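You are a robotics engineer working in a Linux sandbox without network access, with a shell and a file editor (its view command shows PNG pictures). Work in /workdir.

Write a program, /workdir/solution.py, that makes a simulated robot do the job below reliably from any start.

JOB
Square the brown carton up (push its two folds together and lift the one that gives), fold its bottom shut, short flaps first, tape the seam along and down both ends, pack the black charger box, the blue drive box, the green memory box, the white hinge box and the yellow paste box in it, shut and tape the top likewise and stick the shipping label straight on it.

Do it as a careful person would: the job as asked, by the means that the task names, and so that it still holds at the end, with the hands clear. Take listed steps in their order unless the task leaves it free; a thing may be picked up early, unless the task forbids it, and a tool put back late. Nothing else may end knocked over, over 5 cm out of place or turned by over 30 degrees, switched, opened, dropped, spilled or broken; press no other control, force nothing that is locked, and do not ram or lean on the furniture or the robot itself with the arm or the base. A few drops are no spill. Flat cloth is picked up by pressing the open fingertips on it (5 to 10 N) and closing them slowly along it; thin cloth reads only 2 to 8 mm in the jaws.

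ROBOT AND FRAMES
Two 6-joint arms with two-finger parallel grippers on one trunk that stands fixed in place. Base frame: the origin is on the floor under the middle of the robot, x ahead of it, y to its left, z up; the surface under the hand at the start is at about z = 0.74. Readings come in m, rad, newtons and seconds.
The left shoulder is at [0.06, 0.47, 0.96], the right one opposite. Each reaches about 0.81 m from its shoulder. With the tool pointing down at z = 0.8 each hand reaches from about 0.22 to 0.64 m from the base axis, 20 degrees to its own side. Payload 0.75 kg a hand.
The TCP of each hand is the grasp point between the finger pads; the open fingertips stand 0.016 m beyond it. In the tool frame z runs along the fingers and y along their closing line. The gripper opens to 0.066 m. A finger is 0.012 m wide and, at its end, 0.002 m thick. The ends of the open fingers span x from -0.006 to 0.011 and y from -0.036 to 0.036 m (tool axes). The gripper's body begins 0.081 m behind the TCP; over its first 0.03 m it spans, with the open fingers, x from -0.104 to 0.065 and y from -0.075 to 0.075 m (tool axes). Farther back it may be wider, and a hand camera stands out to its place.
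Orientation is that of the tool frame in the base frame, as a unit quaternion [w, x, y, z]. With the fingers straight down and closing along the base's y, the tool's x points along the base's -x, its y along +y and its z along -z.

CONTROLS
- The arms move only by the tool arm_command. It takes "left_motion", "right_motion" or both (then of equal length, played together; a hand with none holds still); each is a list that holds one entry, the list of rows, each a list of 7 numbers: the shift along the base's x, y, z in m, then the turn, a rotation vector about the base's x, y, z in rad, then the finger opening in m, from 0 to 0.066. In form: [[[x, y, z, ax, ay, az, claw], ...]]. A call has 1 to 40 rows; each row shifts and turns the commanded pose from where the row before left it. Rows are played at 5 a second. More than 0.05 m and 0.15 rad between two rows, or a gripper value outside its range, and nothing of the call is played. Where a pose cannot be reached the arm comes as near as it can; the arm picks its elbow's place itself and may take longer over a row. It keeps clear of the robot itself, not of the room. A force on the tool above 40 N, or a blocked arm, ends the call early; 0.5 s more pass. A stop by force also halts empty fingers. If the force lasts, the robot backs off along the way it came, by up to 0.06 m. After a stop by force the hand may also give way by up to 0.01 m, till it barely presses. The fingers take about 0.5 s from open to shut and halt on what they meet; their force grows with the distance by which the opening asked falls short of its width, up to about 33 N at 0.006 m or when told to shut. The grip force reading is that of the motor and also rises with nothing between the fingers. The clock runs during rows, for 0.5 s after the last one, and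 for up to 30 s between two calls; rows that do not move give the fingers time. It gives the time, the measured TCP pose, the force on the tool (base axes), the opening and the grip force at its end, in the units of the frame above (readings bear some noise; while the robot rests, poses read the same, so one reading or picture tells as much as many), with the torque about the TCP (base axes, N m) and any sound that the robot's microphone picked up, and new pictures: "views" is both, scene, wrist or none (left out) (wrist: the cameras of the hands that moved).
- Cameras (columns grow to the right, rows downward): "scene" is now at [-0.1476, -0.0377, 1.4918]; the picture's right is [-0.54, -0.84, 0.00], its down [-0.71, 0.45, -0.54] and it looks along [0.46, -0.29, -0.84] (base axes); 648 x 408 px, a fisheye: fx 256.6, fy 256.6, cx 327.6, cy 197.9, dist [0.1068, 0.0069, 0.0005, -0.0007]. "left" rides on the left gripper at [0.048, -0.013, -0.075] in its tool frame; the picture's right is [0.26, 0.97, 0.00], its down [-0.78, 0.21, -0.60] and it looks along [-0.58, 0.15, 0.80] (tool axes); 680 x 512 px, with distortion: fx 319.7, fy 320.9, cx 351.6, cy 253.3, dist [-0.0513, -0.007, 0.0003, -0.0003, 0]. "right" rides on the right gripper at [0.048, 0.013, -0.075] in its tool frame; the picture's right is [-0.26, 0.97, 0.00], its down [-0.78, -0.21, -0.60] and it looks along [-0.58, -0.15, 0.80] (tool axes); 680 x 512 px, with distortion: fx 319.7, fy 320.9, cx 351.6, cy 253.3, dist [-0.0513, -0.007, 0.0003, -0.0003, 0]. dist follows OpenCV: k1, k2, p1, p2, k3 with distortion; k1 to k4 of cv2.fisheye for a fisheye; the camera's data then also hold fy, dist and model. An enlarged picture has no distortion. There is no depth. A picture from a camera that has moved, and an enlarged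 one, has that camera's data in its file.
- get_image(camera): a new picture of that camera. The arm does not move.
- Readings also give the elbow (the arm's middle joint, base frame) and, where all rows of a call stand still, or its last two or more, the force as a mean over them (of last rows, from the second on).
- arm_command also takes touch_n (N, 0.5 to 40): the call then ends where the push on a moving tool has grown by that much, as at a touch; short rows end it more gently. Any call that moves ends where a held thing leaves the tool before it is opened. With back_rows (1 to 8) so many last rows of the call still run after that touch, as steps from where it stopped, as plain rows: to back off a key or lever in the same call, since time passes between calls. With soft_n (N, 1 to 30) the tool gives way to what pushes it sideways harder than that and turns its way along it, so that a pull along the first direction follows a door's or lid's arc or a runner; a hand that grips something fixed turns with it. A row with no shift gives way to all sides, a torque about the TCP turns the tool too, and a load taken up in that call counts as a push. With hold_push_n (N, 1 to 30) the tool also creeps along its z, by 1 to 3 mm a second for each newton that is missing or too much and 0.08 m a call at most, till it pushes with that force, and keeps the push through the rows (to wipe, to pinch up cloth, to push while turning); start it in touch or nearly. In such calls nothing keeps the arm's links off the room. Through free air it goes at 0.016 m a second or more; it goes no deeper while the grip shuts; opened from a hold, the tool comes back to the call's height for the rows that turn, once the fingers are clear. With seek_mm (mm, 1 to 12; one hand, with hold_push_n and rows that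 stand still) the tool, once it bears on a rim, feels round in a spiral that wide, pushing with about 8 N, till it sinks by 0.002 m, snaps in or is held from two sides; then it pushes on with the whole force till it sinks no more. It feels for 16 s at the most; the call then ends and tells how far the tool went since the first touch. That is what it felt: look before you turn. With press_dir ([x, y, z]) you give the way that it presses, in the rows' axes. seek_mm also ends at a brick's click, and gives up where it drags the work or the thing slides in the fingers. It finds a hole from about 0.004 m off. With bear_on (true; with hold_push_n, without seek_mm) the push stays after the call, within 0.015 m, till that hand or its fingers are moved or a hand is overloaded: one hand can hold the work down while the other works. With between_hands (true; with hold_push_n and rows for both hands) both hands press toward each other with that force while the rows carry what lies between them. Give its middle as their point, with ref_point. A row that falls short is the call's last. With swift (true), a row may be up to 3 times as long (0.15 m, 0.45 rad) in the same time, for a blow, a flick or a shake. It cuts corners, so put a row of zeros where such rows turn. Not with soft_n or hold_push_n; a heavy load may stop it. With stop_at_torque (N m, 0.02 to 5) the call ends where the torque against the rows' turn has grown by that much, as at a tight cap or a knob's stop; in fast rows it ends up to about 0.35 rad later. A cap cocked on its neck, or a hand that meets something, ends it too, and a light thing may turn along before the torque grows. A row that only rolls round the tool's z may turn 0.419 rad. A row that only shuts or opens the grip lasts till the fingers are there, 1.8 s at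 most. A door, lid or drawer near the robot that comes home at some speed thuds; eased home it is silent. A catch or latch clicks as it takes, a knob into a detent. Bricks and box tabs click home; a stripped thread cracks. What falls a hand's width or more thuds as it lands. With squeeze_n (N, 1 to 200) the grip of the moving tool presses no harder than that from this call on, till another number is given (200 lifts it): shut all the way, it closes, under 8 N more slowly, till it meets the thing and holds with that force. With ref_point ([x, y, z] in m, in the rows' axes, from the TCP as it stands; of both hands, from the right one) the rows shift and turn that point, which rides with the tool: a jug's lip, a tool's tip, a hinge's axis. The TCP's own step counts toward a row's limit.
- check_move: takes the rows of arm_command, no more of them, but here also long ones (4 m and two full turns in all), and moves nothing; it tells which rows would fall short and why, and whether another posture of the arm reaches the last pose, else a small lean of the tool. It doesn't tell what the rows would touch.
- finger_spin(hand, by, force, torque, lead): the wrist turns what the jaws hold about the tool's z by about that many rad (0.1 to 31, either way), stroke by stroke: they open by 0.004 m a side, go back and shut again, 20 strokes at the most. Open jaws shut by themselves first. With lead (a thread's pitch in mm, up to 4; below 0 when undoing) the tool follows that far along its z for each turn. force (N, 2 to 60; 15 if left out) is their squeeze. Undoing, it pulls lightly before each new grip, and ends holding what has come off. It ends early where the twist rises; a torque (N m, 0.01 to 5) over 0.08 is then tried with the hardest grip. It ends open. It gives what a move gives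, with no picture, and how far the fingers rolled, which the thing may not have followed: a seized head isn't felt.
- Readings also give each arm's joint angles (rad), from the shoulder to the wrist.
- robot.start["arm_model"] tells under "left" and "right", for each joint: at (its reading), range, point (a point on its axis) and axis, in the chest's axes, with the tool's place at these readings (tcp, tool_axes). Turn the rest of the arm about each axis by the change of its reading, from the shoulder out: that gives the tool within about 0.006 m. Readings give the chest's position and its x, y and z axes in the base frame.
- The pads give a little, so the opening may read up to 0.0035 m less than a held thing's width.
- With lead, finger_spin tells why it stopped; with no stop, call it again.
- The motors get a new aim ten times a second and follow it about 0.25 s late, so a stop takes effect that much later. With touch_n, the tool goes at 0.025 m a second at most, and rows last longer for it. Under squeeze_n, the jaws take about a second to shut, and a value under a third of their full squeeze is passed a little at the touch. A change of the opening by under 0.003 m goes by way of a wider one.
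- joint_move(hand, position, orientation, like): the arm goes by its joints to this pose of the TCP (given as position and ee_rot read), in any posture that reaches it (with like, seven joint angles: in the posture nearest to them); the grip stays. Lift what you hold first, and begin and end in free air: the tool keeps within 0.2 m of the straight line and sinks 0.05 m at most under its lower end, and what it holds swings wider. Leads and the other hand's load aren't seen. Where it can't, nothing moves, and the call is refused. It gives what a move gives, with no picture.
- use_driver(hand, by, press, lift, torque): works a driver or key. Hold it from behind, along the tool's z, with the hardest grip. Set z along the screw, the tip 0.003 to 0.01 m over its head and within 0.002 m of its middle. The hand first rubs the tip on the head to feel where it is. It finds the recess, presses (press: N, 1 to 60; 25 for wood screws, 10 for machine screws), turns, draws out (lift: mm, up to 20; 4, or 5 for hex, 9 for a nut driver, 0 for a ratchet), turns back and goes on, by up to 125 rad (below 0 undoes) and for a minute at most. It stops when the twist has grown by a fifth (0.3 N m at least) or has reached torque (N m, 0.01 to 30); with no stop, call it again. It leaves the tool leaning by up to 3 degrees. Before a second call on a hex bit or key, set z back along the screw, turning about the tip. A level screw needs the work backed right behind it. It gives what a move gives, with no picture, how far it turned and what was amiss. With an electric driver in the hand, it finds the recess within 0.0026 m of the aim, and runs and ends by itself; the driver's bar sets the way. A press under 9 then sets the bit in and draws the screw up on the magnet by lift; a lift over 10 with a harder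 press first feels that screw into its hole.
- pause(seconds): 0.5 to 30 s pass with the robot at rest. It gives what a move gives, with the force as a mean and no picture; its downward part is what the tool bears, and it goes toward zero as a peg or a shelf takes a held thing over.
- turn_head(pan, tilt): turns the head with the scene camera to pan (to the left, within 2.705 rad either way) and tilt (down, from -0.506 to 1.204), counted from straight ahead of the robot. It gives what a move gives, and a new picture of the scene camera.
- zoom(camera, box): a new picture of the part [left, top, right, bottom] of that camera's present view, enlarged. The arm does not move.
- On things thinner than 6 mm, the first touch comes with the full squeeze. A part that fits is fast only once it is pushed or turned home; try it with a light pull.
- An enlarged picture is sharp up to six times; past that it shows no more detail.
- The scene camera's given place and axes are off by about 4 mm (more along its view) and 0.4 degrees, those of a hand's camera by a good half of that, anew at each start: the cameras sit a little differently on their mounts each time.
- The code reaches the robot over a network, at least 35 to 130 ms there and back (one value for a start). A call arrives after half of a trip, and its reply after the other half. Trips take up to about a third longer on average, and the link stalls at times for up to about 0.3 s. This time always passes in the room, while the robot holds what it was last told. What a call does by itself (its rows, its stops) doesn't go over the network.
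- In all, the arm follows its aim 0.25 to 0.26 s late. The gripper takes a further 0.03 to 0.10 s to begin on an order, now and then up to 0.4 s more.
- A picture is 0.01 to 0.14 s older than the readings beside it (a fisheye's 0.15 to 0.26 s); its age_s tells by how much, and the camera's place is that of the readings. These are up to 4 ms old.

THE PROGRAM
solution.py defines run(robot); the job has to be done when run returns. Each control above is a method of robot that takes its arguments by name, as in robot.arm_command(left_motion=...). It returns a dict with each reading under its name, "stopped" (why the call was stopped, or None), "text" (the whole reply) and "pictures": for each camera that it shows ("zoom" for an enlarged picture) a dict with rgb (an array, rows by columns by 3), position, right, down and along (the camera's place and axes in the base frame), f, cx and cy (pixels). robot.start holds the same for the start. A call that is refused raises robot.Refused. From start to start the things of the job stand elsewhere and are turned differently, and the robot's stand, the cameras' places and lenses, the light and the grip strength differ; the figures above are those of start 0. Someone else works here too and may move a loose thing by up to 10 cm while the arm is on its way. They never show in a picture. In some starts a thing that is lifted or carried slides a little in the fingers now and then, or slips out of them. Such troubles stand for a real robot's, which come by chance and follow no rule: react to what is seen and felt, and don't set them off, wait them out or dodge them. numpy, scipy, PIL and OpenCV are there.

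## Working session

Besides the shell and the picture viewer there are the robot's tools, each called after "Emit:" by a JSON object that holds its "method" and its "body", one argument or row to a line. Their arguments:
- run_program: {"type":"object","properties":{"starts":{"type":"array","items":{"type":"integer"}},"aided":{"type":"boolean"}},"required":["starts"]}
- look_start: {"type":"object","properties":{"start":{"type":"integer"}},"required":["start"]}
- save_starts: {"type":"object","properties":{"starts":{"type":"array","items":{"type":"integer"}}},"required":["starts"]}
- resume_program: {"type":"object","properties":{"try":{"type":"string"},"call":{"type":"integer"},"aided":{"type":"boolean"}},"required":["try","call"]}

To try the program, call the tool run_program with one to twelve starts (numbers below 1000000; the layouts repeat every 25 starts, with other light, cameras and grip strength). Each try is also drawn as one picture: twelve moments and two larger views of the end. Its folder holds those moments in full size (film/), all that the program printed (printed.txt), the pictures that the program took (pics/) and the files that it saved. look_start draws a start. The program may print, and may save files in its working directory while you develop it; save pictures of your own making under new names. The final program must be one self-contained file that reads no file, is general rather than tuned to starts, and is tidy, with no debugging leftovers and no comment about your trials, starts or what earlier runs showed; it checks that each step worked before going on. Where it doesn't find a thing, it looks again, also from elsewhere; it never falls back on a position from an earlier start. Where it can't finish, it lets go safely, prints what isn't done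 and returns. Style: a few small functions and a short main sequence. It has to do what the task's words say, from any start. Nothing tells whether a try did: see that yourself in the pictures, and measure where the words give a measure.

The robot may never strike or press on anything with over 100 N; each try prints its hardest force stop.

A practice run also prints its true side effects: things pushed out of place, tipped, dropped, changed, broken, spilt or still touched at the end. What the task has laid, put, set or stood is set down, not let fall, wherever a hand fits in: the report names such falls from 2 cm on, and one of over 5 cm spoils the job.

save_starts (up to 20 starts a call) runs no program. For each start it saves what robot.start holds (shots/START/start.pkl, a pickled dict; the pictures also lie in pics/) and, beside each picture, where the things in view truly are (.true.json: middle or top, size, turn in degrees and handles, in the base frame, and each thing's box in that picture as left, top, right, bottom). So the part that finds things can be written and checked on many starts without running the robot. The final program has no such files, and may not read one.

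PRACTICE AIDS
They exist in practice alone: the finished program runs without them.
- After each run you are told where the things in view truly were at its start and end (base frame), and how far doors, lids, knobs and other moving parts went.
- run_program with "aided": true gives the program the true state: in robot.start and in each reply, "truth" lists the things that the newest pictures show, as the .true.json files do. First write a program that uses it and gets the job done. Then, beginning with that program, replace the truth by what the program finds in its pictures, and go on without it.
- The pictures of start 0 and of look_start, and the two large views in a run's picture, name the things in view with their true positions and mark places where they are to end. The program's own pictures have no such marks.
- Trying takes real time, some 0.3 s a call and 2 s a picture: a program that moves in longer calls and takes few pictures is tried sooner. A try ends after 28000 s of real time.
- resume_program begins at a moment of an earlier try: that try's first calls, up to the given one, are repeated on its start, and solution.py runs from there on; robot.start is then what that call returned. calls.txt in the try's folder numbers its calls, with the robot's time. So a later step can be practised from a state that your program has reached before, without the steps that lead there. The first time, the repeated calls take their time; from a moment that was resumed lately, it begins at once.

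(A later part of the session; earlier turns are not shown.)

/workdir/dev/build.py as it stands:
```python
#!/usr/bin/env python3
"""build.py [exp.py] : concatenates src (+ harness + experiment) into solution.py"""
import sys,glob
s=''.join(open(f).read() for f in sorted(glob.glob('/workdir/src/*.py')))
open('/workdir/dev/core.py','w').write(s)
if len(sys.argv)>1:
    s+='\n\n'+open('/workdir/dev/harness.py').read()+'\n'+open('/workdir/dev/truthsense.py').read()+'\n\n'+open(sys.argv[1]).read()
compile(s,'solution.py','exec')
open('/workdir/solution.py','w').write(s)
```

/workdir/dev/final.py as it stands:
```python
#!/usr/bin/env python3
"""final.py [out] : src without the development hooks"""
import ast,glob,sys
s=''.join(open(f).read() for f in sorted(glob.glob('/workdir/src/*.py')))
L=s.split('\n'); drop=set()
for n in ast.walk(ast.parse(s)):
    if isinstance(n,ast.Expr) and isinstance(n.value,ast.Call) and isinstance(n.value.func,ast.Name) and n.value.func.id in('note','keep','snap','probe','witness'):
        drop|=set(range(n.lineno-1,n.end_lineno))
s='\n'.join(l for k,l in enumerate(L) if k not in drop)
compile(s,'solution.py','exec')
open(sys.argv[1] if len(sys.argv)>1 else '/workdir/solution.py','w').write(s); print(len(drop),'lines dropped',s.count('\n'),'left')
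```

```bash
cd /workdir && head -12 dev/dv.py; cat tmp/h6.py; python3 dev/build.py; python3 dev/final.py; cmp solution.py tmp/solution_092.py; (timeout 100 python3 tmp/h7.py > tmp/h7.out 2>&1 &  timeout 100 python3 tmp/h6.py > tmp/h6.out 2>&1; wait); tail -30 tmp/h7.out; tail -20 tmp/h6.out
```

```text
"""offline helpers: from dv import *"""
import sys,glob,json,pickle,builtins,os,types
_src=open('/workdir/dev/core.py').read()+open('/workdir/dev/harness.py').read()+open('/workdir/dev/truthsense.py').read()
exec(compile(_src,'core','exec'),globals())
def note(*a): print(*[round(x,4) if isinstance(x,float) else x for x in a])
def keep(*a): pass
def ld(pat):
    f=sorted(glob.glob('/workdir/runs/'+pat)); return thaw(f[-1])
def draw(v,pts,col=(255,0,255),im=None,closed=True):
    im=v.rgb.copy() if im is None else im
    cv2.polylines(im,[np.round(v.pixels(np.array(pts))*16).astype(np.int32)],closed,col,1,cv2.LINE_AA,4); return im
def save(name,im,sc=1): cv2.imwrite('/workdir/tmp/%s.png'%name,cv2.resize(im,None,fx=sc,fy=sc,interpolation=cv2.INTER_CUBIC if sc>=1 else cv2.INTER_AREA)[...,::-1] if im.ndim==3 else cv2.resize(im,None,fx=sc,fy=sc))
import sys,json,time,io; sys.path.insert(0,'/workdir/dev')
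from data import *
def cks(d): return sorted(glob.glob(d+'/ck_*.pkl'),key=lambda f:int(f.split('_')[-1][:-4]))
def quiet(f,*a):
    with contextlib.redirect_stdout(io.StringIO()): return f(*a)
if sys.argv[1]=='a':
  for d in sorted(glob.glob('/workdir/runs/07[478]_*')):
    c=cks(d); rig=thaw(c[0]); s=d[-12:]+' free %.3f'%min(float(rig.world['clutter'].distance((rig.world[n].frame[:3,3]*[1,1,0]+(TABLE+.06)*Z)[None])[0]) for n in [*BOXES,'tape gun','label feeder','carton'])
    if len(c)>18:
        rig=thaw(c[18]); rig.spurned=[]; a,b=quiet(plan_labelling,rig,rig.world['carton']); old=[l for l in open(d+'/log.txt') if 'plan plan_peel' in l]
        s+=' %s %.2f %.2f old %s'%(list(a.choice.values()),a.score,b.score,old and old[-1].split('left')[1].strip())
    print(s)
else:
    rig=thaw(cks('/workdir/runs/077_start119')[12]); print(rig.step,[n for n in BOXES if n in rig.world]); rig.spurned=[]
    for a in rig.arms: a.plan=a.joints=np.array(PARKED,float)
    rig.world['white hinge box'].frame=level(.642,-.005,.754,147*DEG); t=time.time()
    st=quiet(next_step,rig,rig.world['carton'],'white hinge box'); print(st and (st[0][0].arm.name,st[0][0].score,st[1] and st[1].middle),time.time()-t)
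25 lines dropped 2576 left
113 12 yellow (True, 'WRONG') [0.25 0.57] 0.028
124 9 black  (False, 'WRONG') [0.18 0.53] 0.016
124 9 black  (True, 'WRONG') [0.19 0.51] 0.039
125 11 yellow (True, 'WRONG') [0.27 0.56] 0.013
125 12 yellow (True, 'WRONG') [0.27 0.59] 0.013
Counter({(False, 'ok'): 110, (True, 'ok'): 107, (True, 'WRONG'): 4, (False, 'WRONG'): 1})
Traceback (most recent call last):
  File "/workdir/tmp/h6.py", line 6, in <module>
    if sys.argv[1]=='a':
       ~~~~~~~~^^^
IndexError: list index out of range
```

```bash
cd /workdir && timeout 30 python3 -u tmp/h6.py a 2>&1 | tail; diff tmp/solution_091.py solution.py
```

```text
078_start106 free 0.091 [25, 1] 0.94 0.13 old 0.9358 {'tilt': 25, 'roll': 1}
078_start113 free 0.079 [32, 1] 0.93 0.10 old 0.9221 {'tilt': 25, 'roll': 1}
078_start114 free 0.078 [25, 1] 0.93 0.92 old 0.926 {'tilt': 25, 'roll': 1}
078_start122 free 0.119 [25, 1] 0.93 0.14 old 0.9252 {'tilt': 25, 'roll': 1}
078_start123 free 0.119 [25, 1] 0.95 0.21 old 0.9454 {'tilt': 25, 'roll': 1}
078_start124 free 0.084 [25, 1] 0.94 0.25 old 0.941 {'tilt': 25, 'roll': 1}
078_start125 free 0.094 [25, 1] 0.93 0.16 old 0.9268 {'tilt': 25, 'roll': 1}
078_start133 free 0.094 [32, 1] 0.30 -0.18 old 0.9148 {'tilt': 25, 'roll': 1}
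078_start137 free 0.065 [25, 1] 0.92 0.17 old 0.9246 {'tilt': 25, 'roll': 1}
078_start145 free 0.087 [32, 1] 0.92 0.13 old 0.8801 {'tilt': 32, 'roll': 1}
1248,1249c1248,1249
< def sight(views, thing, swing):
<     """The best sighting of a thing where it was, or else round about and turned by up to a swing; the nearer the likelier."""
---
> def sight(rig, views, thing, swing):
>     """The best sighting of a thing where it was, or else round about, off the boards, and turned by up to a swing."""
1252c1252,1254
<     if best.share > look.trust:
---
>     spots = spots_round(thing.frame[:3, 3], 0.13)
>     spots = spots[rig.world["clutter"].distance(spots * [1, 1, 0] + (TABLE + 0.06) * Z) > 0.024]
>     if best.share > look.trust or not len(spots):
1254c1256
<     return max(best, *look.search(views, spots_round(thing.frame[:3, 3], 0.13), (yaw - swing, yaw + swing)),
---
>     return max(best, *look.search(views, spots, (yaw - swing, yaw + swing)),
1258c1260
< def sight_box(views, name, box):
---
> def sight_box(rig, views, name):
1260c1262,1263
<     best, tipped = sight(views, box, np.pi / 2), new_box(name, on_its_side=box.half[2] < box.half[1])
---
>     box = rig.world[name]
>     best, tipped = sight(rig, views, box, np.pi / 2), new_box(name, on_its_side=box.half[2] < box.half[1])
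1262c1265
<     other = tipped.look.fit(views, tipped.frame, [0.008, 0.012, 0, 0, 0, 0.15]) if sure(best) else sight(views, tipped, np.pi / 2)
---
>     other = tipped.look.fit(views, tipped.frame, [0.008, 0.012, 0, 0, 0, 0.15]) if sure(best) else sight(rig, views, tipped, np.pi / 2)
1272c1275
<         best = sight_box(views, name, thing) if name in BOXES else sight(views, thing, np.pi if name == "tape gun" else 0.6)
---
>         best = sight_box(rig, views, name) if name in BOXES else sight(rig, views, thing, np.pi if name == "tape gun" else 0.6)
1279a1283,1291
> def locate_among_others(rig, name):
>     """Look for a box, and note the new place of any other that plainly shows to have been moved."""
>     locate(rig, name)
>     for box in (rig.world[other] for other in BOXES if other in rig.world and other != name):
>         best = sight(rig, next(outlooks(rig, box, ())), box, np.pi / 2)
>         if best.share > 0.45 and best.score > 0.1 and np.linalg.norm(gap(box.frame, best.frame)[:2]) > 0.012:
>             box.frame = best.frame
> 
> 
1304c1316
<         sightings = [(sight(views, carton, 0.6), carton) for carton in (expected, former)]
---
>         sightings = [(sight(rig, views, carton, 0.6), carton) for carton in (expected, former)]
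1319c1331
<         return sight(views, shape, 0.3), lean
---
>         return sight(rig, views, shape, 0.3), lean
1343c1355
<     """Note how the gun sits in the hand, where it twists between the pads by some play; go on only if it has not slipped."""
---
>     """Note how the gun sits in the hand, where it twists between the pads by some play, and tell whether that was seen."""
1358c1370
<     if best.share <= 0.22 or arm.hold[0, 3] < GUN_HOLD[0, 3] - 0.02:
---
>     if arm.hold[0, 3] < GUN_HOLD[0, 3] - 0.02:
1359a1372
>     return best.share > 0.22
1854c1867
<     locate(rig, name)
---
>     locate_among_others(rig, name)
2031c2044
<         locate(rig, name)
---
>         locate_among_others(rig, name)
2296c2309,2310
<     find_hold(rig, 0.8 * DEG)
---
>     if not find_hold(rig, 0.8 * DEG):
>         raise Failed("the tape gun does not sit in the fingers as it should")
2367c2381
< def plan_peel(rig, label):
---
> def plan_peel(rig, label, tilt, roll):
2369,2370c2383,2384
<         grasp = label_grasp(tilt, roll)
<         return [label @ shifted(grasp, shift) for shift in ([-0.04, 0, 0.035], [-0.022, 0, 0.002], 0 * Z, [-0.01, 0, 0.02], [0, 0, 0.06], [-0.01, 0, 0.14])]
---
>         shifts = ([-0.04, 0, 0.035], [-0.022, 0, 0.002], 0 * Z, [-0.01, 0, 0.02], [0, 0, 0.06], [-0.01, 0, 0.14])
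>         return [label @ shifted(label_grasp(tilt, roll), shift) for shift in shifts]
2372c2386
<     return rig.plan(rig.left, run, 0.022, touch=("label feeder",), tilt=(25, 32), roll=(1, -1))
---
>     return rig.plan(rig.left, run, 0.022, touch=("label feeder",), tilt=(tilt,), roll=(roll,))
2392a2407
>     """Plans to peel the label and to lay it, with the best grip of those that serve for both."""
2395,2396c2410,2412
<         peel = plan_peel(rig, label)
<     return peel, plan_lay(rig, carton, label_grasp(**peel.choice))
---
>         ways = [(plan_peel(rig, label, tilt, roll), plan_lay(rig, carton, label_grasp(tilt, roll)))
>                 for tilt in (25, 32) for roll in (1, -1)]
>     return max(ways, key=lambda plans: (min(0.12, plans[0].score, plans[1].score), plans[0].score - plans[0].choice["tilt"] / 150))
2416c2432
< def peel_label(rig):
---
> def peel_label(rig, carton):
2419,2420c2435
<     locate(rig, "label feeder")
<     (plan,) = approach(rig, "label feeder", [plan_peel(rig, rig.world["label feeder"].frame @ pose(LABEL_SEAT))], close=False)
---
>     (plan,) = approach(rig, "label feeder", plan_labelling(rig, carton)[:1], close=False)
2460a2476
>         locate(rig, "label feeder")
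2462c2478
<         peel_label(rig)
---
>         peel_label(rig, carton)
2512c2528
< def persist(rig, step, *arguments, tries=4):
---
> def persist(rig, step, *arguments, tries=5):
```

Emit:
{"method": "run_program", "body": {
  "starts": [223,219,210,200,202,204,205,206,212,213,221,224]
}}

```text
start 223: the program ran to its end; ended at 1175 s after 568 calls; force stops 0; side effects: none; picture: runs/092_start223/film.png
truly, at the start (base frame, m): brown carton middle [0.364, -0.16, 0.742], turned -95.0 degrees; black charger box middle [0.238, 0.144, 0.758], turned -127.0 degrees; brown carton inside top [0.32, -0.156, 0.833], turned -95.0 degrees; blue drive box middle [0.342, 0.096, 0.751], turned 79.0 degrees; green memory box middle [0.603, 0.118, 0.749], turned 49.0 degrees; white hinge box middle [0.567, -0.109, 0.754], turned 73.0 degrees; yellow paste box middle [0.584, -0.25, 0.751], turned -76.0 degrees; shipping label middle [0.438, 0.084, 0.815], turned -86.0 degrees; brown carton back wall middle [0.348, -0.339, 0.752], turned to 178.0 degrees (shut 90.0, open 0.0); label feeder middle [0.461, 0.086, 0.777], turned -86.0 degrees; brown carton left wall middle [0.367, -0.13, 0.749], turned to 2.0 degrees (shut 90.0, open 0.0); brown carton back bottom flap middle [0.252, -0.331, 0.752], turned to 0.0 degrees (shut 90.0, open 0.0); brown carton front bottom flap middle [0.268, -0.152, 0.742], turned to 0.0 degrees (shut 90.0, open 0.0); brown carton left bottom flap middle [0.275, -0.122, 0.749], turned to 0.0 degrees (shut 90.0, open 0.0); brown carton back top flap middle [0.444, -0.348, 0.752], turned to 0.0 degrees (shut 90.0, open 0.0); brown carton front top flap middle [0.46, -0.168, 0.742], turned to 0.0 degrees (shut 90.0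, open 0.0)
truly, at the end (base frame, m): brown carton middle [0.489, -0.166, 0.792], turned -59.0 degrees; shipping label middle [0.377, -0.231, 0.845], turned -149.0 degrees; brown carton right top flap middle [0.451, -0.28, 0.839], turned to 90.0 degrees (shut 90.0, open 0.0); red tape gun middle [0.441, -0.542, 0.769], turned 5.0 degrees; brown carton back top flap middle [0.373, -0.24, 0.843], turned to 90.1 degrees (shut 90.0, open 0.0); lithium cell middle [0.333, 0.377, 0.755], turned -90.0 degrees; lithium cell middle [0.371, 0.377, 0.755], turned 90.0 degrees; lithium cell middle [0.295, 0.377, 0.755], turned -90.0 degrees; lithium cell middle [0.409, 0.377, 0.755], turned 90.0 degrees; grey pack shell middle [0.268, 0.59, 0.746], turned -90.0 degrees; lithium cell middle [0.447, 0.377, 0.755], turned -90.0 degrees; brown carton right wall middle [0.475, -0.319, 0.792], turned to 89.3 degrees (shut 90.0, open 0.0); brown carton back wall middle [0.334, -0.264, 0.792], turned to 90.7 degrees (shut 90.0, open 0.0); cell cradle middle [0.37, 0.335, 0.744], turned -90.0 degrees; lithium cell middle [0.333, 0.293, 0.755], turned -90.0 degrees; lithium cell middle [0.371, 0.293, 0.755], turned -90.0 degrees
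truly, parts that move: brown carton back wall turns from 90 (shut) to 0 (open) degrees: 178 at the start, 45 to 178 on the way, 90.7 at the end; brown carton left wall turns from 90 (shut) to 0 (open) degrees: 2 at the start, 2 to 135 on the way, 89.3 at the end; brown carton back bottom flap turns from 90 (shut) to 0 (open) degrees: 0 at the start, 0 to 90.3 on the way, 90 at the end; brown carton front bottom flap turns from 90 (shut) to 0 (open) degrees: 0 at the start, 0 to 90.3 on the way, 90 at the end; brown carton left bottom flap turns from 90 (shut) to 0 (open) degrees: 0 at the start, 0 to 149.7 on the way, 89.7 at the end; brown carton back top flap turns from 90 (shut) to 0 (open) degrees: 0 at the start, 0 to 90.3 on the way, 90.1 at the end; brown carton front top flap turns from 90 (shut) to 0 (open) degrees: 0 at the start, -1.1 to 90.3 on the way, 90.2 at the end; brown carton left top flap turns from 90 (shut) to 0 (open) degrees: 0 at the start, 0 to 142.5 on the way, 90 at the end
The carton is packed, taped and labelled.

start 219: the program ran to its end; ended at 1207 s after 574 calls; force stops 0; side effects: none; picture: runs/092_start219/film.png
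truly, at the start (base frame, m): brown carton middle [0.46, -0.025, 0.742], turned -90.0 degrees; black charger box middle [0.313, 0.214, 0.758], turned -87.0 degrees; brown carton inside top [0.415, -0.025, 0.833], turned -90.0 degrees; blue drive box middle [0.425, 0.274, 0.751], turned 50.0 degrees; green memory box middle [0.642, 0.118, 0.749], turned -72.0 degrees; white hinge box middle [0.668, -0.095, 0.754], turned 164.0 degrees; yellow paste box middle [0.648, -0.287, 0.751], turned -82.0 degrees; shipping label middle [0.558, 0.25, 0.815], turned -90.0 degrees; brown carton front bottom flap middle [0.364, -0.025, 0.742], turned to 0.0 degrees (shut 90.0, open 0.0); brown carton back bottom flap middle [0.364, -0.205, 0.752], turned to 0.0 degrees (shut 90.0, open 0.0); brown carton left bottom flap middle [0.368, 0.005, 0.749], turned to 0.0 degrees (shut 90.0, open 0.0); brown carton back wall middle [0.46, -0.205, 0.752], turned to 178.0 degrees (shut 90.0, open 0.0); brown carton left wall middle [0.46, 0.005, 0.749], turned to 2.0 degrees (shut 90.0, open 0.0); brown carton left top flap middle [0.552, 0.005, 0.749], turned to 0.0 degrees (shut 90.0, open 0.0); brown carton front top flap middle [0.556, -0.025, 0.742], turned to 0.0 degrees (shut 90.0, open 0.0); brown carton back top flap middle [0.556, -0.205, 0.752], turned to 0.0 degrees (shut 90.0, open 0.0)
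truly, at the end (base frame, m): brown carton middle [0.483, -0.175, 0.792], turned -61.0 degrees; shipping label middle [0.374, -0.234, 0.845], turned -150.0 degrees; brown carton right top flap middle [0.44, -0.288, 0.839], turned to 90.0 degrees (shut 90.0, open 0.0); lithium cell middle [0.395, 0.477, 0.755], turned -90.0 degrees; lithium cell middle [0.433, 0.477, 0.755], turned -90.0 degrees; brown carton back top flap middle [0.364, -0.245, 0.843], turned to 90.1 degrees (shut 90.0, open 0.0); red tape gun middle [0.463, -0.466, 0.769], turned 20.0 degrees; lithium cell middle [0.395, 0.393, 0.755], turned 90.0 degrees; lithium cell middle [0.471, 0.477, 0.755], turned 90.0 degrees; brown carton right wall middle [0.463, -0.327, 0.792], turned to 89.3 degrees (shut 90.0, open 0.0); lithium cell middle [0.433, 0.393, 0.755], turned -90.0 degrees; lithium cell middle [0.509, 0.477, 0.755], turned 90.0 degrees; lithium cell middle [0.471, 0.393, 0.755], turned -90.0 degrees; brown carton back wall middle [0.324, -0.267, 0.792], turned to 90.7 degrees (shut 90.0, open 0.0); cell cradle middle [0.47, 0.435, 0.744], turned -90.0 degrees; lithium cell middle [0.509, 0.393, 0.755], turned -90.0 degrees
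truly, parts that move: brown carton front bottom flap turns from 90 (shut) to 0 (open) degrees: 0 at the start, 0 to 90.3 on the way, 90 at the end; brown carton back bottom flap turns from 90 (shut) to 0 (open) degrees: 0 at the start, 0 to 90.3 on the way, 90 at the end; brown carton left bottom flap turns from 90 (shut) to 0 (open) degrees: 0 at the start, 0 to 150 on the way, 89.7 at the end; brown carton back wall turns from 90 (shut) to 0 (open) degrees: 178 at the start, 45 to 178 on the way, 90.7 at the end; brown carton left wall turns from 90 (shut) to 0 (open) degrees: 2 at the start, 2 to 90.5 on the way, 89.3 at the end; brown carton left top flap turns from 90 (shut) to 0 (open) degrees: 0 at the start, 0 to 142.5 on the way, 90 at the end; brown carton front top flap turns from 90 (shut) to 0 (open) degrees: 0 at the start, -1.4 to 90.3 on the way, 90.2 at the end; brown carton back top flap turns from 90 (shut) to 0 (open) degrees: 0 at the start, -0.6 to 90.3 on the way, 90.1 at the end
Trying again, as the tape gun does not sit in the fingers as it should.
The carton is packed, taped and labelled.

start 210: the program ran to its end; ended at 1201 s after 596 calls; force stops 0; side effects: none; picture: runs/092_start210/film.png
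truly, at the start (base frame, m): brown carton middle [0.406, -0.179, 0.742], turned -71.0 degrees; black charger box middle [0.338, 0.028, 0.758], turned 109.0 degrees; brown carton inside top [0.364, -0.193, 0.833], turned -71.0 degrees; blue drive box middle [0.443, 0.101, 0.751], turned -69.0 degrees; green memory box middle [0.644, -0.105, 0.749], turned 169.0 degrees; white hinge box middle [0.676, -0.231, 0.754], turned -145.0 degrees; yellow paste box middle [0.652, -0.352, 0.751], turned -69.0 degrees; shipping label middle [0.561, 0.037, 0.815], turned -85.0 degrees; brown carton left wall middle [0.396, -0.15, 0.749], turned to 2.0 degrees (shut 90.0, open 0.0); brown carton left top flap middle [0.484, -0.12, 0.749], turned to 0.0 degrees (shut 90.0, open 0.0); brown carton left bottom flap middle [0.309, -0.18, 0.749], turned to 0.0 degrees (shut 90.0, open 0.0); label feeder middle [0.584, 0.039, 0.777], turned -85.0 degrees; lithium cell middle [0.395, 0.243, 0.755], turned 90.0 degrees; lithium cell middle [0.433, 0.243, 0.755], turned -90.0 degrees; brown carton front top flap middle [0.497, -0.147, 0.742], turned to 0.0 degrees (shut 90.0, open 0.0); brown carton front bottom flap middle [0.315, -0.21, 0.742], turned to 0.0 degrees (shut 90.0, open 0.0)
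truly, at the end (base frame, m): brown carton middle [0.489, -0.171, 0.792], turned -59.0 degrees; shipping label middle [0.378, -0.231, 0.845], turned -149.0 degrees; brown carton right top flap middle [0.449, -0.284, 0.839], turned to 90.0 degrees (shut 90.0, open 0.0); grey pack shell middle [0.368, 0.54, 0.746], turned -90.0 degrees; brown carton back top flap middle [0.372, -0.243, 0.843], turned to 90.1 degrees (shut 90.0, open 0.0); brown carton right wall middle [0.473, -0.323, 0.792], turned to 89.3 degrees (shut 90.0, open 0.0); brown carton back wall middle [0.332, -0.266, 0.792], turned to 90.7 degrees (shut 90.0, open 0.0); lithium cell middle [0.395, 0.327, 0.755], turned -90.0 degrees; lithium cell middle [0.433, 0.327, 0.755], turned -90.0 degrees; red tape gun middle [0.54, -0.554, 0.769], turned 12.0 degrees; lithium cell middle [0.471, 0.327, 0.755], turned 90.0 degrees; brown carton front top flap middle [0.45, -0.194, 0.843], turned to 90.2 degrees (shut 90.0, open 0.0); lithium cell middle [0.509, 0.327, 0.755], turned 90.0 degrees; lithium cell middle [0.395, 0.243, 0.755], turned 90.0 degrees; brown carton left top flap middle [0.372, -0.153, 0.839], turned to 90.0 degrees (shut 90.0, open 0.0); cell cradle middle [0.47, 0.285, 0.744], turned -90.0 degrees
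truly, parts that move: brown carton left wall turns from 90 (shut) to 0 (open) degrees: 2 at the start, 2 to 135 on the way, 89.3 at the end; brown carton left top flap turns from 90 (shut) to 0 (open) degrees: 0 at the start, 0 to 142.5 on the way, 90 at the end; brown carton left bottom flap turns from 90 (shut) to 0 (open) degrees: 0 at the start, 0 to 147.9 on the way, 89.7 at the end; brown carton front top flap turns from 90 (shut) to 0 (open) degrees: 0 at the start, -1.1 to 90.3 on the way, 90.2 at the end; brown carton front bottom flap turns from 90 (shut) to 0 (open) degrees: 0 at the start, -0.3 to 90.3 on the way, 90 at the end; brown carton back bottom flap turns from 90 (shut) to 0 (open) degrees: 0 at the start, -1 to 90.3 on the way, 90 at the end; brown carton back wall turns from 90 (shut) to 0 (open) degrees: 178 at the start, 45 to 178 on the way, 90.7 at the end; brown carton back top flap turns from 90 (shut) to 0 (open) degrees: 0 at the start, -0.1 to 90.3 on the way, 90.1 at the end
Trying again, as the yellow paste box is no longer where it was.
The carton is packed, taped and labelled.

start 200: the program ran to its end; ended at 1141 s after 536 calls; force stops 0; side effects: none; picture: runs/092_start200/film.png
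truly, at the start (base frame, m): brown carton middle [0.421, -0.201, 0.742], turned -77.0 degrees; black charger box middle [0.345, 0.061, 0.758], turned -62.0 degrees; brown carton inside top [0.377, -0.211, 0.833], turned -77.0 degrees; blue drive box middle [0.441, 0.104, 0.751], turned -88.0 degrees; green memory box middle [0.604, -0.156, 0.749], turned -75.0 degrees; white hinge box middle [0.648, -0.276, 0.754], turned -93.0 degrees; yellow paste box middle [0.691, -0.394, 0.751], turned 58.0 degrees; shipping label middle [0.535, 0.064, 0.815], turned -105.0 degrees; brown carton left wall middle [0.414, -0.172, 0.749], turned to 2.0 degrees (shut 90.0, open 0.0); brown carton back wall middle [0.46, -0.377, 0.752], turned to 178.0 degrees (shut 90.0, open 0.0); label feeder middle [0.557, 0.058, 0.777], turned -105.0 degrees; brown carton left bottom flap middle [0.324, -0.192, 0.749], turned to 0.0 degrees (shut 90.0, open 0.0); brown carton back bottom flap middle [0.366, -0.398, 0.752], turned to 0.0 degrees (shut 90.0, open 0.0); brown carton left top flap middle [0.504, -0.152, 0.749], turned to 0.0 degrees (shut 90.0, open 0.0); brown carton back top flap middle [0.554, -0.356, 0.752], turned to 0.0 degrees (shut 90.0, open 0.0); brown carton front bottom flap middle [0.327, -0.222, 0.742], turned to 0.0 degrees (shut 90.0, open 0.0)
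truly, at the end (base frame, m): brown carton middle [0.486, -0.166, 0.792], turned -59.0 degrees; shipping label middle [0.374, -0.227, 0.845], turned -148.0 degrees; brown carton right top flap middle [0.447, -0.279, 0.839], turned to 90.0 degrees (shut 90.0, open 0.0); grey pack shell middle [0.368, 0.54, 0.746], turned -90.0 degrees; brown carton back top flap middle [0.369, -0.239, 0.843], turned to 90.1 degrees (shut 90.0, open 0.0); brown carton right wall middle [0.471, -0.318, 0.792], turned to 89.3 degrees (shut 90.0, open 0.0); brown carton back wall middle [0.33, -0.263, 0.792], turned to 90.7 degrees (shut 90.0, open 0.0); lithium cell middle [0.396, 0.327, 0.755], turned -90.0 degrees; red tape gun middle [0.515, -0.598, 0.769], turned 17.0 degrees; lithium cell middle [0.434, 0.327, 0.755], turned -90.0 degrees; lithium cell middle [0.472, 0.327, 0.755], turned 90.0 degrees; brown carton front top flap middle [0.447, -0.189, 0.843], turned to 90.2 degrees (shut 90.0, open 0.0); lithium cell middle [0.51, 0.327, 0.755], turned 90.0 degrees; brown carton left top flap middle [0.368, -0.149, 0.839], turned to 90.0 degrees (shut 90.0, open 0.0); lithium cell middle [0.396, 0.243, 0.755], turned 90.0 degrees; cell cradle middle [0.47, 0.285, 0.744], turned -90.0 degrees
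truly, parts that move: brown carton left wall turns from 90 (shut) to 0 (open) degrees: 2 at the start, 2 to 135 on the way, 89.3 at the end; brown carton back wall turns from 90 (shut) to 0 (open) degrees: 178 at the start, 45 to 178 on the way, 90.7 at the end; brown carton left bottom flap turns from 90 (shut) to 0 (open) degrees: 0 at the start, 0 to 148.5 on the way, 89.7 at the end; brown carton back bottom flap turns from 90 (shut) to 0 (open) degrees: 0 at the start, 0 to 90.3 on the way, 90 at the end; brown carton left top flap turns from 90 (shut) to 0 (open) degrees: 0 at the start, 0 to 142.4 on the way, 90 at the end; brown carton back top flap turns from 90 (shut) to 0 (open) degrees: 0 at the start, 0 to 90.3 on the way, 90.1 at the end; brown carton front bottom flap turns from 90 (shut) to 0 (open) degrees: 0 at the start, 0 to 90.3 on the way, 90 at the end; brown carton front top flap turns from 90 (shut) to 0 (open) degrees: 0 at the start, -1.9 to 90.3 on the way, 90.2 at the end
Trying again, as the white hinge box is not between the fingers.
The carton is packed, taped and labelled.

start 202: the program ran to its end; ended at 1143 s after 564 calls; force stops 0; side effects: none; picture: runs/092_start202/film.png
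truly, at the start (base frame, m): brown carton middle [0.41, -0.075, 0.742], turned -90.0 degrees; black charger box middle [0.281, 0.257, 0.758], turned 86.0 degrees; brown carton inside top [0.365, -0.075, 0.833], turned -90.0 degrees; blue drive box middle [0.385, 0.147, 0.751], turned -76.0 degrees; green memory box middle [0.487, 0.086, 0.749], turned -163.0 degrees; white hinge box middle [0.608, -0.11, 0.754], turned -93.0 degrees; yellow paste box middle [0.618, -0.277, 0.751], turned -74.0 degrees; shipping label middle [0.508, 0.2, 0.815], turned -90.0 degrees; brown carton front bottom flap middle [0.314, -0.075, 0.742], turned to 0.0 degrees (shut 90.0, open 0.0); brown carton back bottom flap middle [0.314, -0.255, 0.752], turned to 0.0 degrees (shut 90.0, open 0.0); brown carton left bottom flap middle [0.318, -0.045, 0.749], turned to 0.0 degrees (shut 90.0, open 0.0); brown carton back wall middle [0.41, -0.255, 0.752], turned to 178.0 degrees (shut 90.0, open 0.0); brown carton left wall middle [0.41, -0.045, 0.749], turned to 2.0 degrees (shut 90.0, open 0.0); label feeder middle [0.531, 0.2, 0.777], turned -90.0 degrees; lithium cell middle [0.346, 0.343, 0.755], turned 90.0 degrees; lithium cell middle [0.384, 0.343, 0.755], turned -90.0 degrees
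truly, at the end (base frame, m): brown carton middle [0.474, -0.172, 0.792], turned -60.0 degrees; shipping label middle [0.362, -0.232, 0.845], turned -150.0 degrees; red tape gun middle [0.414, -0.521, 0.769], turned 12.0 degrees; brown carton right top flap middle [0.433, -0.285, 0.839], turned to 90.0 degrees (shut 90.0, open 0.0); lithium cell middle [0.346, 0.427, 0.755], turned -90.0 degrees; lithium cell middle [0.384, 0.427, 0.755], turned -90.0 degrees; lithium cell middle [0.422, 0.427, 0.755], turned 90.0 degrees; brown carton back top flap middle [0.356, -0.242, 0.843], turned to 90.0 degrees (shut 90.0, open 0.0); lithium cell middle [0.46, 0.427, 0.755], turned 90.0 degrees; brown carton right wall middle [0.456, -0.324, 0.792], turned to 89.3 degrees (shut 90.0, open 0.0); lithium cell middle [0.346, 0.343, 0.755], turned 90.0 degrees; lithium cell middle [0.384, 0.343, 0.755], turned -90.0 degrees; grey pack shell middle [0.318, 0.64, 0.746], turned -90.0 degrees; cell cradle middle [0.42, 0.385, 0.744], turned -90.0 degrees; lithium cell middle [0.498, 0.427, 0.755], turned -90.0 degrees; lithium cell middle [0.422, 0.343, 0.755], turned -90.0 degrees
truly, parts that move: brown carton front bottom flap turns from 90 (shut) to 0 (open) degrees: 0 at the start, -1.4 to 90.4 on the way, 90 at the end; brown carton back bottom flap turns from 90 (shut) to 0 (open) degrees: 0 at the start, -1.5 to 90.4 on the way, 90 at the end; brown carton left bottom flap turns from 90 (shut) to 0 (open) degrees: 0 at the start, 0 to 150.8 on the way, 89.7 at the end; brown carton back wall turns from 90 (shut) to 0 (open) degrees: 178 at the start, 45 to 178 on the way, 90.7 at the end; brown carton left wall turns from 90 (shut) to 0 (open) degrees: 2 at the start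, 2 to 90.2 on the way, 89.3 at the end; brown carton front top flap turns from 90 (shut) to 0 (open) degrees: 0 at the start, -1.4 to 90.3 on the way, 90.2 at the end; brown carton back top flap turns from 90 (shut) to 0 (open) degrees: 0 at the start, 0 to 90.3 on the way, 90 at the end; brown carton left top flap turns from 90 (shut) to 0 (open) degrees: 0 at the start, 0 to 142.5 on the way, 90 at the end
Trying again, as a move was cut short (stopped in row 1 (right hand): the held thing left the tool; the commanded pose is now the measured one).
Trying again, as a move was cut short (stopped in row 2 (right hand): the held thing left the tool; the commanded pose is now the measured one).
The carton is packed, taped and labelled.

start 204: the program ran to its end; ended at 1063 s after 507 calls; force stops 0; side effects: none; picture: runs/092_start204/film.png
truly, at the start (base frame, m): brown carton middle [0.434, -0.254, 0.742], turned -94.0 degrees; black charger box middle [0.329, 0.086, 0.758], turned -89.0 degrees; brown carton inside top [0.39, -0.251, 0.833], turned -94.0 degrees; blue drive box middle [0.348, -0.047, 0.751], turned 125.0 degrees; green memory box middle [0.568, -0.056, 0.749], turned -172.0 degrees; white hinge box middle [0.694, -0.166, 0.754], turned 72.0 degrees; yellow paste box middle [0.707, -0.369, 0.751], turned 107.0 degrees; shipping label middle [0.582, 0.07, 0.815], turned -98.0 degrees; lithium cell middle [0.396, 0.193, 0.755], turned 90.0 degrees; lithium cell middle [0.434, 0.193, 0.755], turned -90.0 degrees; lithium cell middle [0.472, 0.193, 0.755], turned -90.0 degrees; lithium cell middle [0.51, 0.193, 0.755], turned -90.0 degrees; brown carton left bottom flap middle [0.344, -0.218, 0.749], turned to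 0.0 degrees (shut 90.0, open 0.0); lithium cell middle [0.396, 0.277, 0.755], turned -90.0 degrees; brown carton front bottom flap middle [0.338, -0.248, 0.742], turned to 0.0 degrees (shut 90.0, open 0.0); cell cradle middle [0.47, 0.235, 0.744], turned -90.0 degrees
truly, at the end (base frame, m): brown carton middle [0.489, -0.166, 0.792], turned -60.0 degrees; shipping label middle [0.377, -0.226, 0.845], turned -149.0 degrees; brown carton right top flap middle [0.449, -0.279, 0.839], turned to 90.0 degrees (shut 90.0, open 0.0); grey pack shell middle [0.368, 0.49, 0.746], turned -90.0 degrees; brown carton back top flap middle [0.371, -0.237, 0.843], turned to 90.0 degrees (shut 90.0, open 0.0); brown carton right wall middle [0.472, -0.318, 0.792], turned to 89.3 degrees (shut 90.0, open 0.0); brown carton back wall middle [0.332, -0.26, 0.792], turned to 90.7 degrees (shut 90.0, open 0.0); brown carton front top flap middle [0.45, -0.189, 0.843], turned to 90.2 degrees (shut 90.0, open 0.0); lithium cell middle [0.396, 0.277, 0.755], turned -90.0 degrees; lithium cell middle [0.434, 0.277, 0.755], turned -90.0 degrees; lithium cell middle [0.472, 0.277, 0.755], turned 90.0 degrees; red tape gun middle [0.551, -0.648, 0.769], turned 8.0 degrees; brown carton left top flap middle [0.372, -0.147, 0.839], turned to 90.0 degrees (shut 90.0, open 0.0)
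truly, parts that move: brown carton left bottom flap turns from 90 (shut) to 0 (open) degrees: 0 at the start, 0 to 148.1 on the way, 89.7 at the end; brown carton front bottom flap turns from 90 (shut) to 0 (open) degrees: 0 at the start, 0 to 90.3 on the way, 90 at the end; brown carton left wall turns from 90 (shut) to 0 (open) degrees: 2 at the start, 2 to 135 on the way, 89.3 at the end; brown carton left top flap turns from 90 (shut) to 0 (open) degrees: 0 at the start, 0 to 142.5 on the way, 90 at the end; brown carton front top flap turns from 90 (shut) to 0 (open) degrees: 0 at the start, -0.7 to 90.3 on the way, 90.2 at the end; brown carton back bottom flap turns from 90 (shut) to 0 (open) degrees: 0 at the start, 0 to 90.3 on the way, 90 at the end; brown carton back wall turns from 90 (shut) to 0 (open) degrees: 178 at the start, 45 to 178 on the way, 90.7 at the end; brown carton back top flap turns from 90 (shut) to 0 (open) degrees: 0 at the start, 0 to 90.3 on the way, 90 at the end
The carton is packed, taped and labelled.

start 205: the program ran to its end; ended at 1261 s after 585 calls; force stops 0; side effects: none; picture: runs/092_start205/film.png
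truly, at the start (base frame, m): black charger box middle [0.44, 0.222, 0.758], turned 34.0 degrees; brown carton inside top [0.299, -0.149, 0.833], turned -66.0 degrees; blue drive box middle [0.448, 0.085, 0.751], turned -2.0 degrees; green memory box middle [0.571, 0.033, 0.749], turned 18.0 degrees; white hinge box middle [0.628, -0.17, 0.754], turned 55.0 degrees; yellow paste box middle [0.643, -0.293, 0.751], turned 83.0 degrees; shipping label middle [0.576, 0.187, 0.815], turned -63.0 degrees; grey pack shell middle [0.318, 0.64, 0.746], turned -90.0 degrees; lithium cell middle [0.346, 0.427, 0.755], turned -90.0 degrees; lithium cell middle [0.384, 0.427, 0.755], turned -90.0 degrees; brown carton left bottom flap middle [0.243, -0.141, 0.749], turned to 0.0 degrees (shut 90.0, open 0.0); brown carton left wall middle [0.327, -0.103, 0.749], turned to 2.0 degrees (shut 90.0, open 0.0); lithium cell middle [0.422, 0.427, 0.755], turned 90.0 degrees; brown carton front bottom flap middle [0.252, -0.17, 0.742], turned to 0.0 degrees (shut 90.0, open 0.0); lithium cell middle [0.46, 0.427, 0.755], turned 90.0 degrees; lithium cell middle [0.498, 0.427, 0.755], turned -90.0 degrees
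truly, at the end (base frame, m): brown carton middle [0.474, -0.174, 0.792], turned -60.0 degrees; shipping label middle [0.363, -0.232, 0.845], turned -149.0 degrees; brown carton right top flap middle [0.433, -0.287, 0.839], turned to 90.0 degrees (shut 90.0, open 0.0); lithium cell middle [0.346, 0.427, 0.755], turned -90.0 degrees; lithium cell middle [0.384, 0.427, 0.755], turned -90.0 degrees; brown carton back top flap middle [0.356, -0.244, 0.843], turned to 90.1 degrees (shut 90.0, open 0.0); red tape gun middle [0.452, -0.473, 0.769], turned 17.0 degrees; lithium cell middle [0.422, 0.427, 0.755], turned 90.0 degrees; brown carton right wall middle [0.456, -0.326, 0.792], turned to 89.3 degrees (shut 90.0, open 0.0); lithium cell middle [0.46, 0.427, 0.755], turned 90.0 degrees; lithium cell middle [0.346, 0.343, 0.755], turned 90.0 degrees; lithium cell middle [0.384, 0.343, 0.755], turned -90.0 degrees; cell cradle middle [0.42, 0.385, 0.744], turned -90.0 degrees; lithium cell middle [0.498, 0.427, 0.755], turned -90.0 degrees; grey pack shell middle [0.318, 0.64, 0.746], turned -90.0 degrees; brown carton back wall middle [0.316, -0.267, 0.792], turned to 90.7 degrees (shut 90.0, open 0.0)
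truly, parts that move: brown carton left bottom flap turns from 90 (shut) to 0 (open) degrees: 0 at the start, 0 to 151.2 on the way, 89.7 at the end; brown carton left wall turns from 90 (shut) to 0 (open) degrees: 2 at the start, 2 to 135 on the way, 89.3 at the end; brown carton front bottom flap turns from 90 (shut) to 0 (open) degrees: 0 at the start, -1.5 to 90.4 on the way, 90 at the end; brown carton left top flap turns from 90 (shut) to 0 (open) degrees: 0 at the start, 0 to 142.5 on the way, 90 at the end; brown carton back wall turns from 90 (shut) to 0 (open) degrees: 178 at the start, 45 to 178 on the way, 90.7 at the end; brown carton front top flap turns from 90 (shut) to 0 (open) degrees: 0 at the start, -1.1 to 90.3 on the way, 90.2 at the end; brown carton back bottom flap turns from 90 (shut) to 0 (open) degrees: 0 at the start, -1.4 to 90.4 on the way, 90 at the end; brown carton back top flap turns from 90 (shut) to 0 (open) degrees: 0 at the start, 0 to 90.3 on the way, 90.1 at the end
The carton is packed, taped and labelled.

start 206: the program ran to its end; ended at 1287 s after 639 calls; force stops 0; side effects: none; picture: runs/092_start206/film.png
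truly, at the start (base frame, m): brown carton middle [0.443, -0.055, 0.742], turned -94.0 degrees; black charger box middle [0.33, 0.221, 0.758], turned 158.0 degrees; brown carton inside top [0.399, -0.052, 0.833], turned -94.0 degrees; blue drive box middle [0.436, 0.255, 0.751], turned -96.0 degrees; green memory box middle [0.723, 0.247, 0.749], turned 143.0 degrees; white hinge box middle [0.666, -0.078, 0.754], turned 17.0 degrees; yellow paste box middle [0.637, -0.257, 0.751], turned 105.0 degrees; shipping label middle [0.545, 0.227, 0.815], turned -82.0 degrees; brown carton back bottom flap middle [0.336, -0.228, 0.752], turned to 0.0 degrees (shut 90.0, open 0.0); brown carton front bottom flap middle [0.347, -0.049, 0.742], turned to 0.0 degrees (shut 90.0, open 0.0); brown carton left bottom flap middle [0.353, -0.019, 0.749], turned to 0.0 degrees (shut 90.0, open 0.0); brown carton back wall middle [0.432, -0.234, 0.752], turned to 178.0 degrees (shut 90.0, open 0.0); brown carton left wall middle [0.445, -0.025, 0.749], turned to 2.0 degrees (shut 90.0, open 0.0); label feeder middle [0.568, 0.231, 0.777], turned -82.0 degrees; brown carton back top flap middle [0.528, -0.24, 0.752], turned to 0.0 degrees (shut 90.0, open 0.0); brown carton front top flap middle [0.54, -0.061, 0.742], turned to 0.0 degrees (shut 90.0, open 0.0)
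truly, at the end (base frame, m): brown carton middle [0.477, -0.15, 0.792], turned -60.0 degrees; shipping label middle [0.367, -0.211, 0.845], turned -150.0 degrees; lithium cell middle [0.396, 0.477, 0.755], turned -90.0 degrees; lithium cell middle [0.434, 0.477, 0.755], turned -90.0 degrees; brown carton right top flap middle [0.436, -0.263, 0.839], turned to 90.0 degrees (shut 90.0, open 0.0); lithium cell middle [0.396, 0.393, 0.755], turned 90.0 degrees; lithium cell middle [0.472, 0.477, 0.755], turned 90.0 degrees; red tape gun middle [0.473, -0.447, 0.769], turned 20.0 degrees; lithium cell middle [0.434, 0.393, 0.755], turned -90.0 degrees; brown carton back top flap middle [0.358, -0.221, 0.843], turned to 89.9 degrees (shut 90.0, open 0.0); brown carton right wall middle [0.459, -0.303, 0.792], turned to 89.3 degrees (shut 90.0, open 0.0); lithium cell middle [0.51, 0.477, 0.755], turned 90.0 degrees; lithium cell middle [0.472, 0.393, 0.755], turned -90.0 degrees; cell cradle middle [0.47, 0.435, 0.744], turned -90.0 degrees; lithium cell middle [0.51, 0.393, 0.755], turned -90.0 degrees; brown carton back wall middle [0.319, -0.243, 0.792], turned to 90.7 degrees (shut 90.0, open 0.0)
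truly, parts that move: brown carton back bottom flap turns from 90 (shut) to 0 (open) degrees: 0 at the start, 0 to 90.3 on the way, 90 at the end; brown carton front bottom flap turns from 90 (shut) to 0 (open) degrees: 0 at the start, 0 to 90.3 on the way, 90 at the end; brown carton left bottom flap turns from 90 (shut) to 0 (open) degrees: 0 at the start, 0 to 150.1 on the way, 89.7 at the end; brown carton back wall turns from 90 (shut) to 0 (open) degrees: 178 at the start, 45 to 178 on the way, 90.7 at the end; brown carton left wall turns from 90 (shut) to 0 (open) degrees: 2 at the start, 2 to 135 on the way, 89.3 at the end; brown carton back top flap turns from 90 (shut) to 0 (open) degrees: 0 at the start, 0 to 90.3 on the way, 89.9 at the end; brown carton front top flap turns from 90 (shut) to 0 (open) degrees: 0 at the start, -1.2 to 90.3 on the way, 90.2 at the end; brown carton left top flap turns from 90 (shut) to 0 (open) degrees: 0 at the start, 0 to 142.5 on the way, 90 at the end
Trying again, as the tape gun has slid in the fingers.
The carton is packed, taped and labelled.

start 212: the program ran to its end; ended at 1229 s after 586 calls; force stops 1, the hardest at 45 N; side effects: none; picture: runs/092_start212/film.png
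truly, at the start (base frame, m): brown carton middle [0.415, -0.048, 0.742], turned -91.0 degrees; black charger box middle [0.332, 0.167, 0.758], turned -125.0 degrees; brown carton inside top [0.371, -0.047, 0.833], turned -91.0 degrees; blue drive box middle [0.374, 0.294, 0.751], turned 168.0 degrees; green memory box middle [0.626, -0.061, 0.749], turned -1.0 degrees; white hinge box middle [0.578, 0.128, 0.754], turned 140.0 degrees; yellow paste box middle [0.629, -0.213, 0.751], turned 76.0 degrees; shipping label middle [0.587, 0.263, 0.815], turned -87.0 degrees; brown carton left bottom flap middle [0.324, -0.016, 0.749], turned to 0.0 degrees (shut 90.0, open 0.0); brown carton front bottom flap middle [0.319, -0.046, 0.742], turned to 0.0 degrees (shut 90.0, open 0.0); brown carton left wall middle [0.416, -0.018, 0.749], turned to 2.0 degrees (shut 90.0, open 0.0); brown carton back bottom flap middle [0.315, -0.226, 0.752], turned to 0.0 degrees (shut 90.0, open 0.0); brown carton back wall middle [0.411, -0.228, 0.752], turned to 178.0 degrees (shut 90.0, open 0.0); brown carton left top flap middle [0.508, -0.02, 0.749], turned to 0.0 degrees (shut 90.0, open 0.0); brown carton front top flap middle [0.512, -0.051, 0.742], turned to 0.0 degrees (shut 90.0, open 0.0); brown carton back top flap middle [0.507, -0.23, 0.752], turned to 0.0 degrees (shut 90.0, open 0.0)
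truly, at the end (base frame, m): brown carton middle [0.48, -0.145, 0.792], turned -60.0 degrees; shipping label middle [0.369, -0.204, 0.845], turned -150.0 degrees; lithium cell middle [0.395, 0.477, 0.755], turned -90.0 degrees; lithium cell middle [0.433, 0.477, 0.755], turned -90.0 degrees; brown carton right top flap middle [0.438, -0.258, 0.839], turned to 90.0 degrees (shut 90.0, open 0.0); lithium cell middle [0.395, 0.393, 0.755], turned 90.0 degrees; lithium cell middle [0.471, 0.477, 0.755], turned 90.0 degrees; lithium cell middle [0.433, 0.393, 0.755], turned -90.0 degrees; brown carton back top flap middle [0.361, -0.215, 0.843], turned to 90.1 degrees (shut 90.0, open 0.0); red tape gun middle [0.486, -0.426, 0.769], turned -9.0 degrees; lithium cell middle [0.471, 0.393, 0.755], turned -90.0 degrees; lithium cell middle [0.509, 0.477, 0.755], turned 90.0 degrees; cell cradle middle [0.47, 0.435, 0.744], turned -90.0 degrees; brown carton right wall middle [0.461, -0.298, 0.792], turned to 89.3 degrees (shut 90.0, open 0.0); lithium cell middle [0.509, 0.393, 0.755], turned -90.0 degrees; lithium cell middle [0.547, 0.477, 0.755], turned -90.0 degrees
truly, parts that move: brown carton left bottom flap turns from 90 (shut) to 0 (open) degrees: 0 at the start, 0 to 151.4 on the way, 89.7 at the end; brown carton front bottom flap turns from 90 (shut) to 0 (open) degrees: 0 at the start, 0 to 90.3 on the way, 90 at the end; brown carton left wall turns from 90 (shut) to 0 (open) degrees: 2 at the start, 2 to 135 on the way, 89.3 at the end; brown carton back bottom flap turns from 90 (shut) to 0 (open) degrees: 0 at the start, 0 to 90.4 on the way, 90 at the end; brown carton back wall turns from 90 (shut) to 0 (open) degrees: 178 at the start, 45 to 178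 on the way, 90.7 at the end; brown carton left top flap turns from 90 (shut) to 0 (open) degrees: 0 at the start, 0 to 142.5 on the way, 90 at the end; brown carton front top flap turns from 90 (shut) to 0 (open) degrees: 0 at the start, -1.6 to 90.3 on the way, 90.2 at the end; brown carton back top flap turns from 90 (shut) to 0 (open) degrees: 0 at the start, -0.4 to 90.3 on the way, 90.1 at the end
Trying again, as a move was cut short (stopped in row 4 (right hand): the force on the tool passed its limit at 45 N (the readings are from after the stop); the commanded pose is now the measured one).
The carton is packed, taped and labelled.

start 213: the program ran to its end; ended at 1090 s after 533 calls; force stops 0; side effects: none; picture: runs/092_start213/film.png
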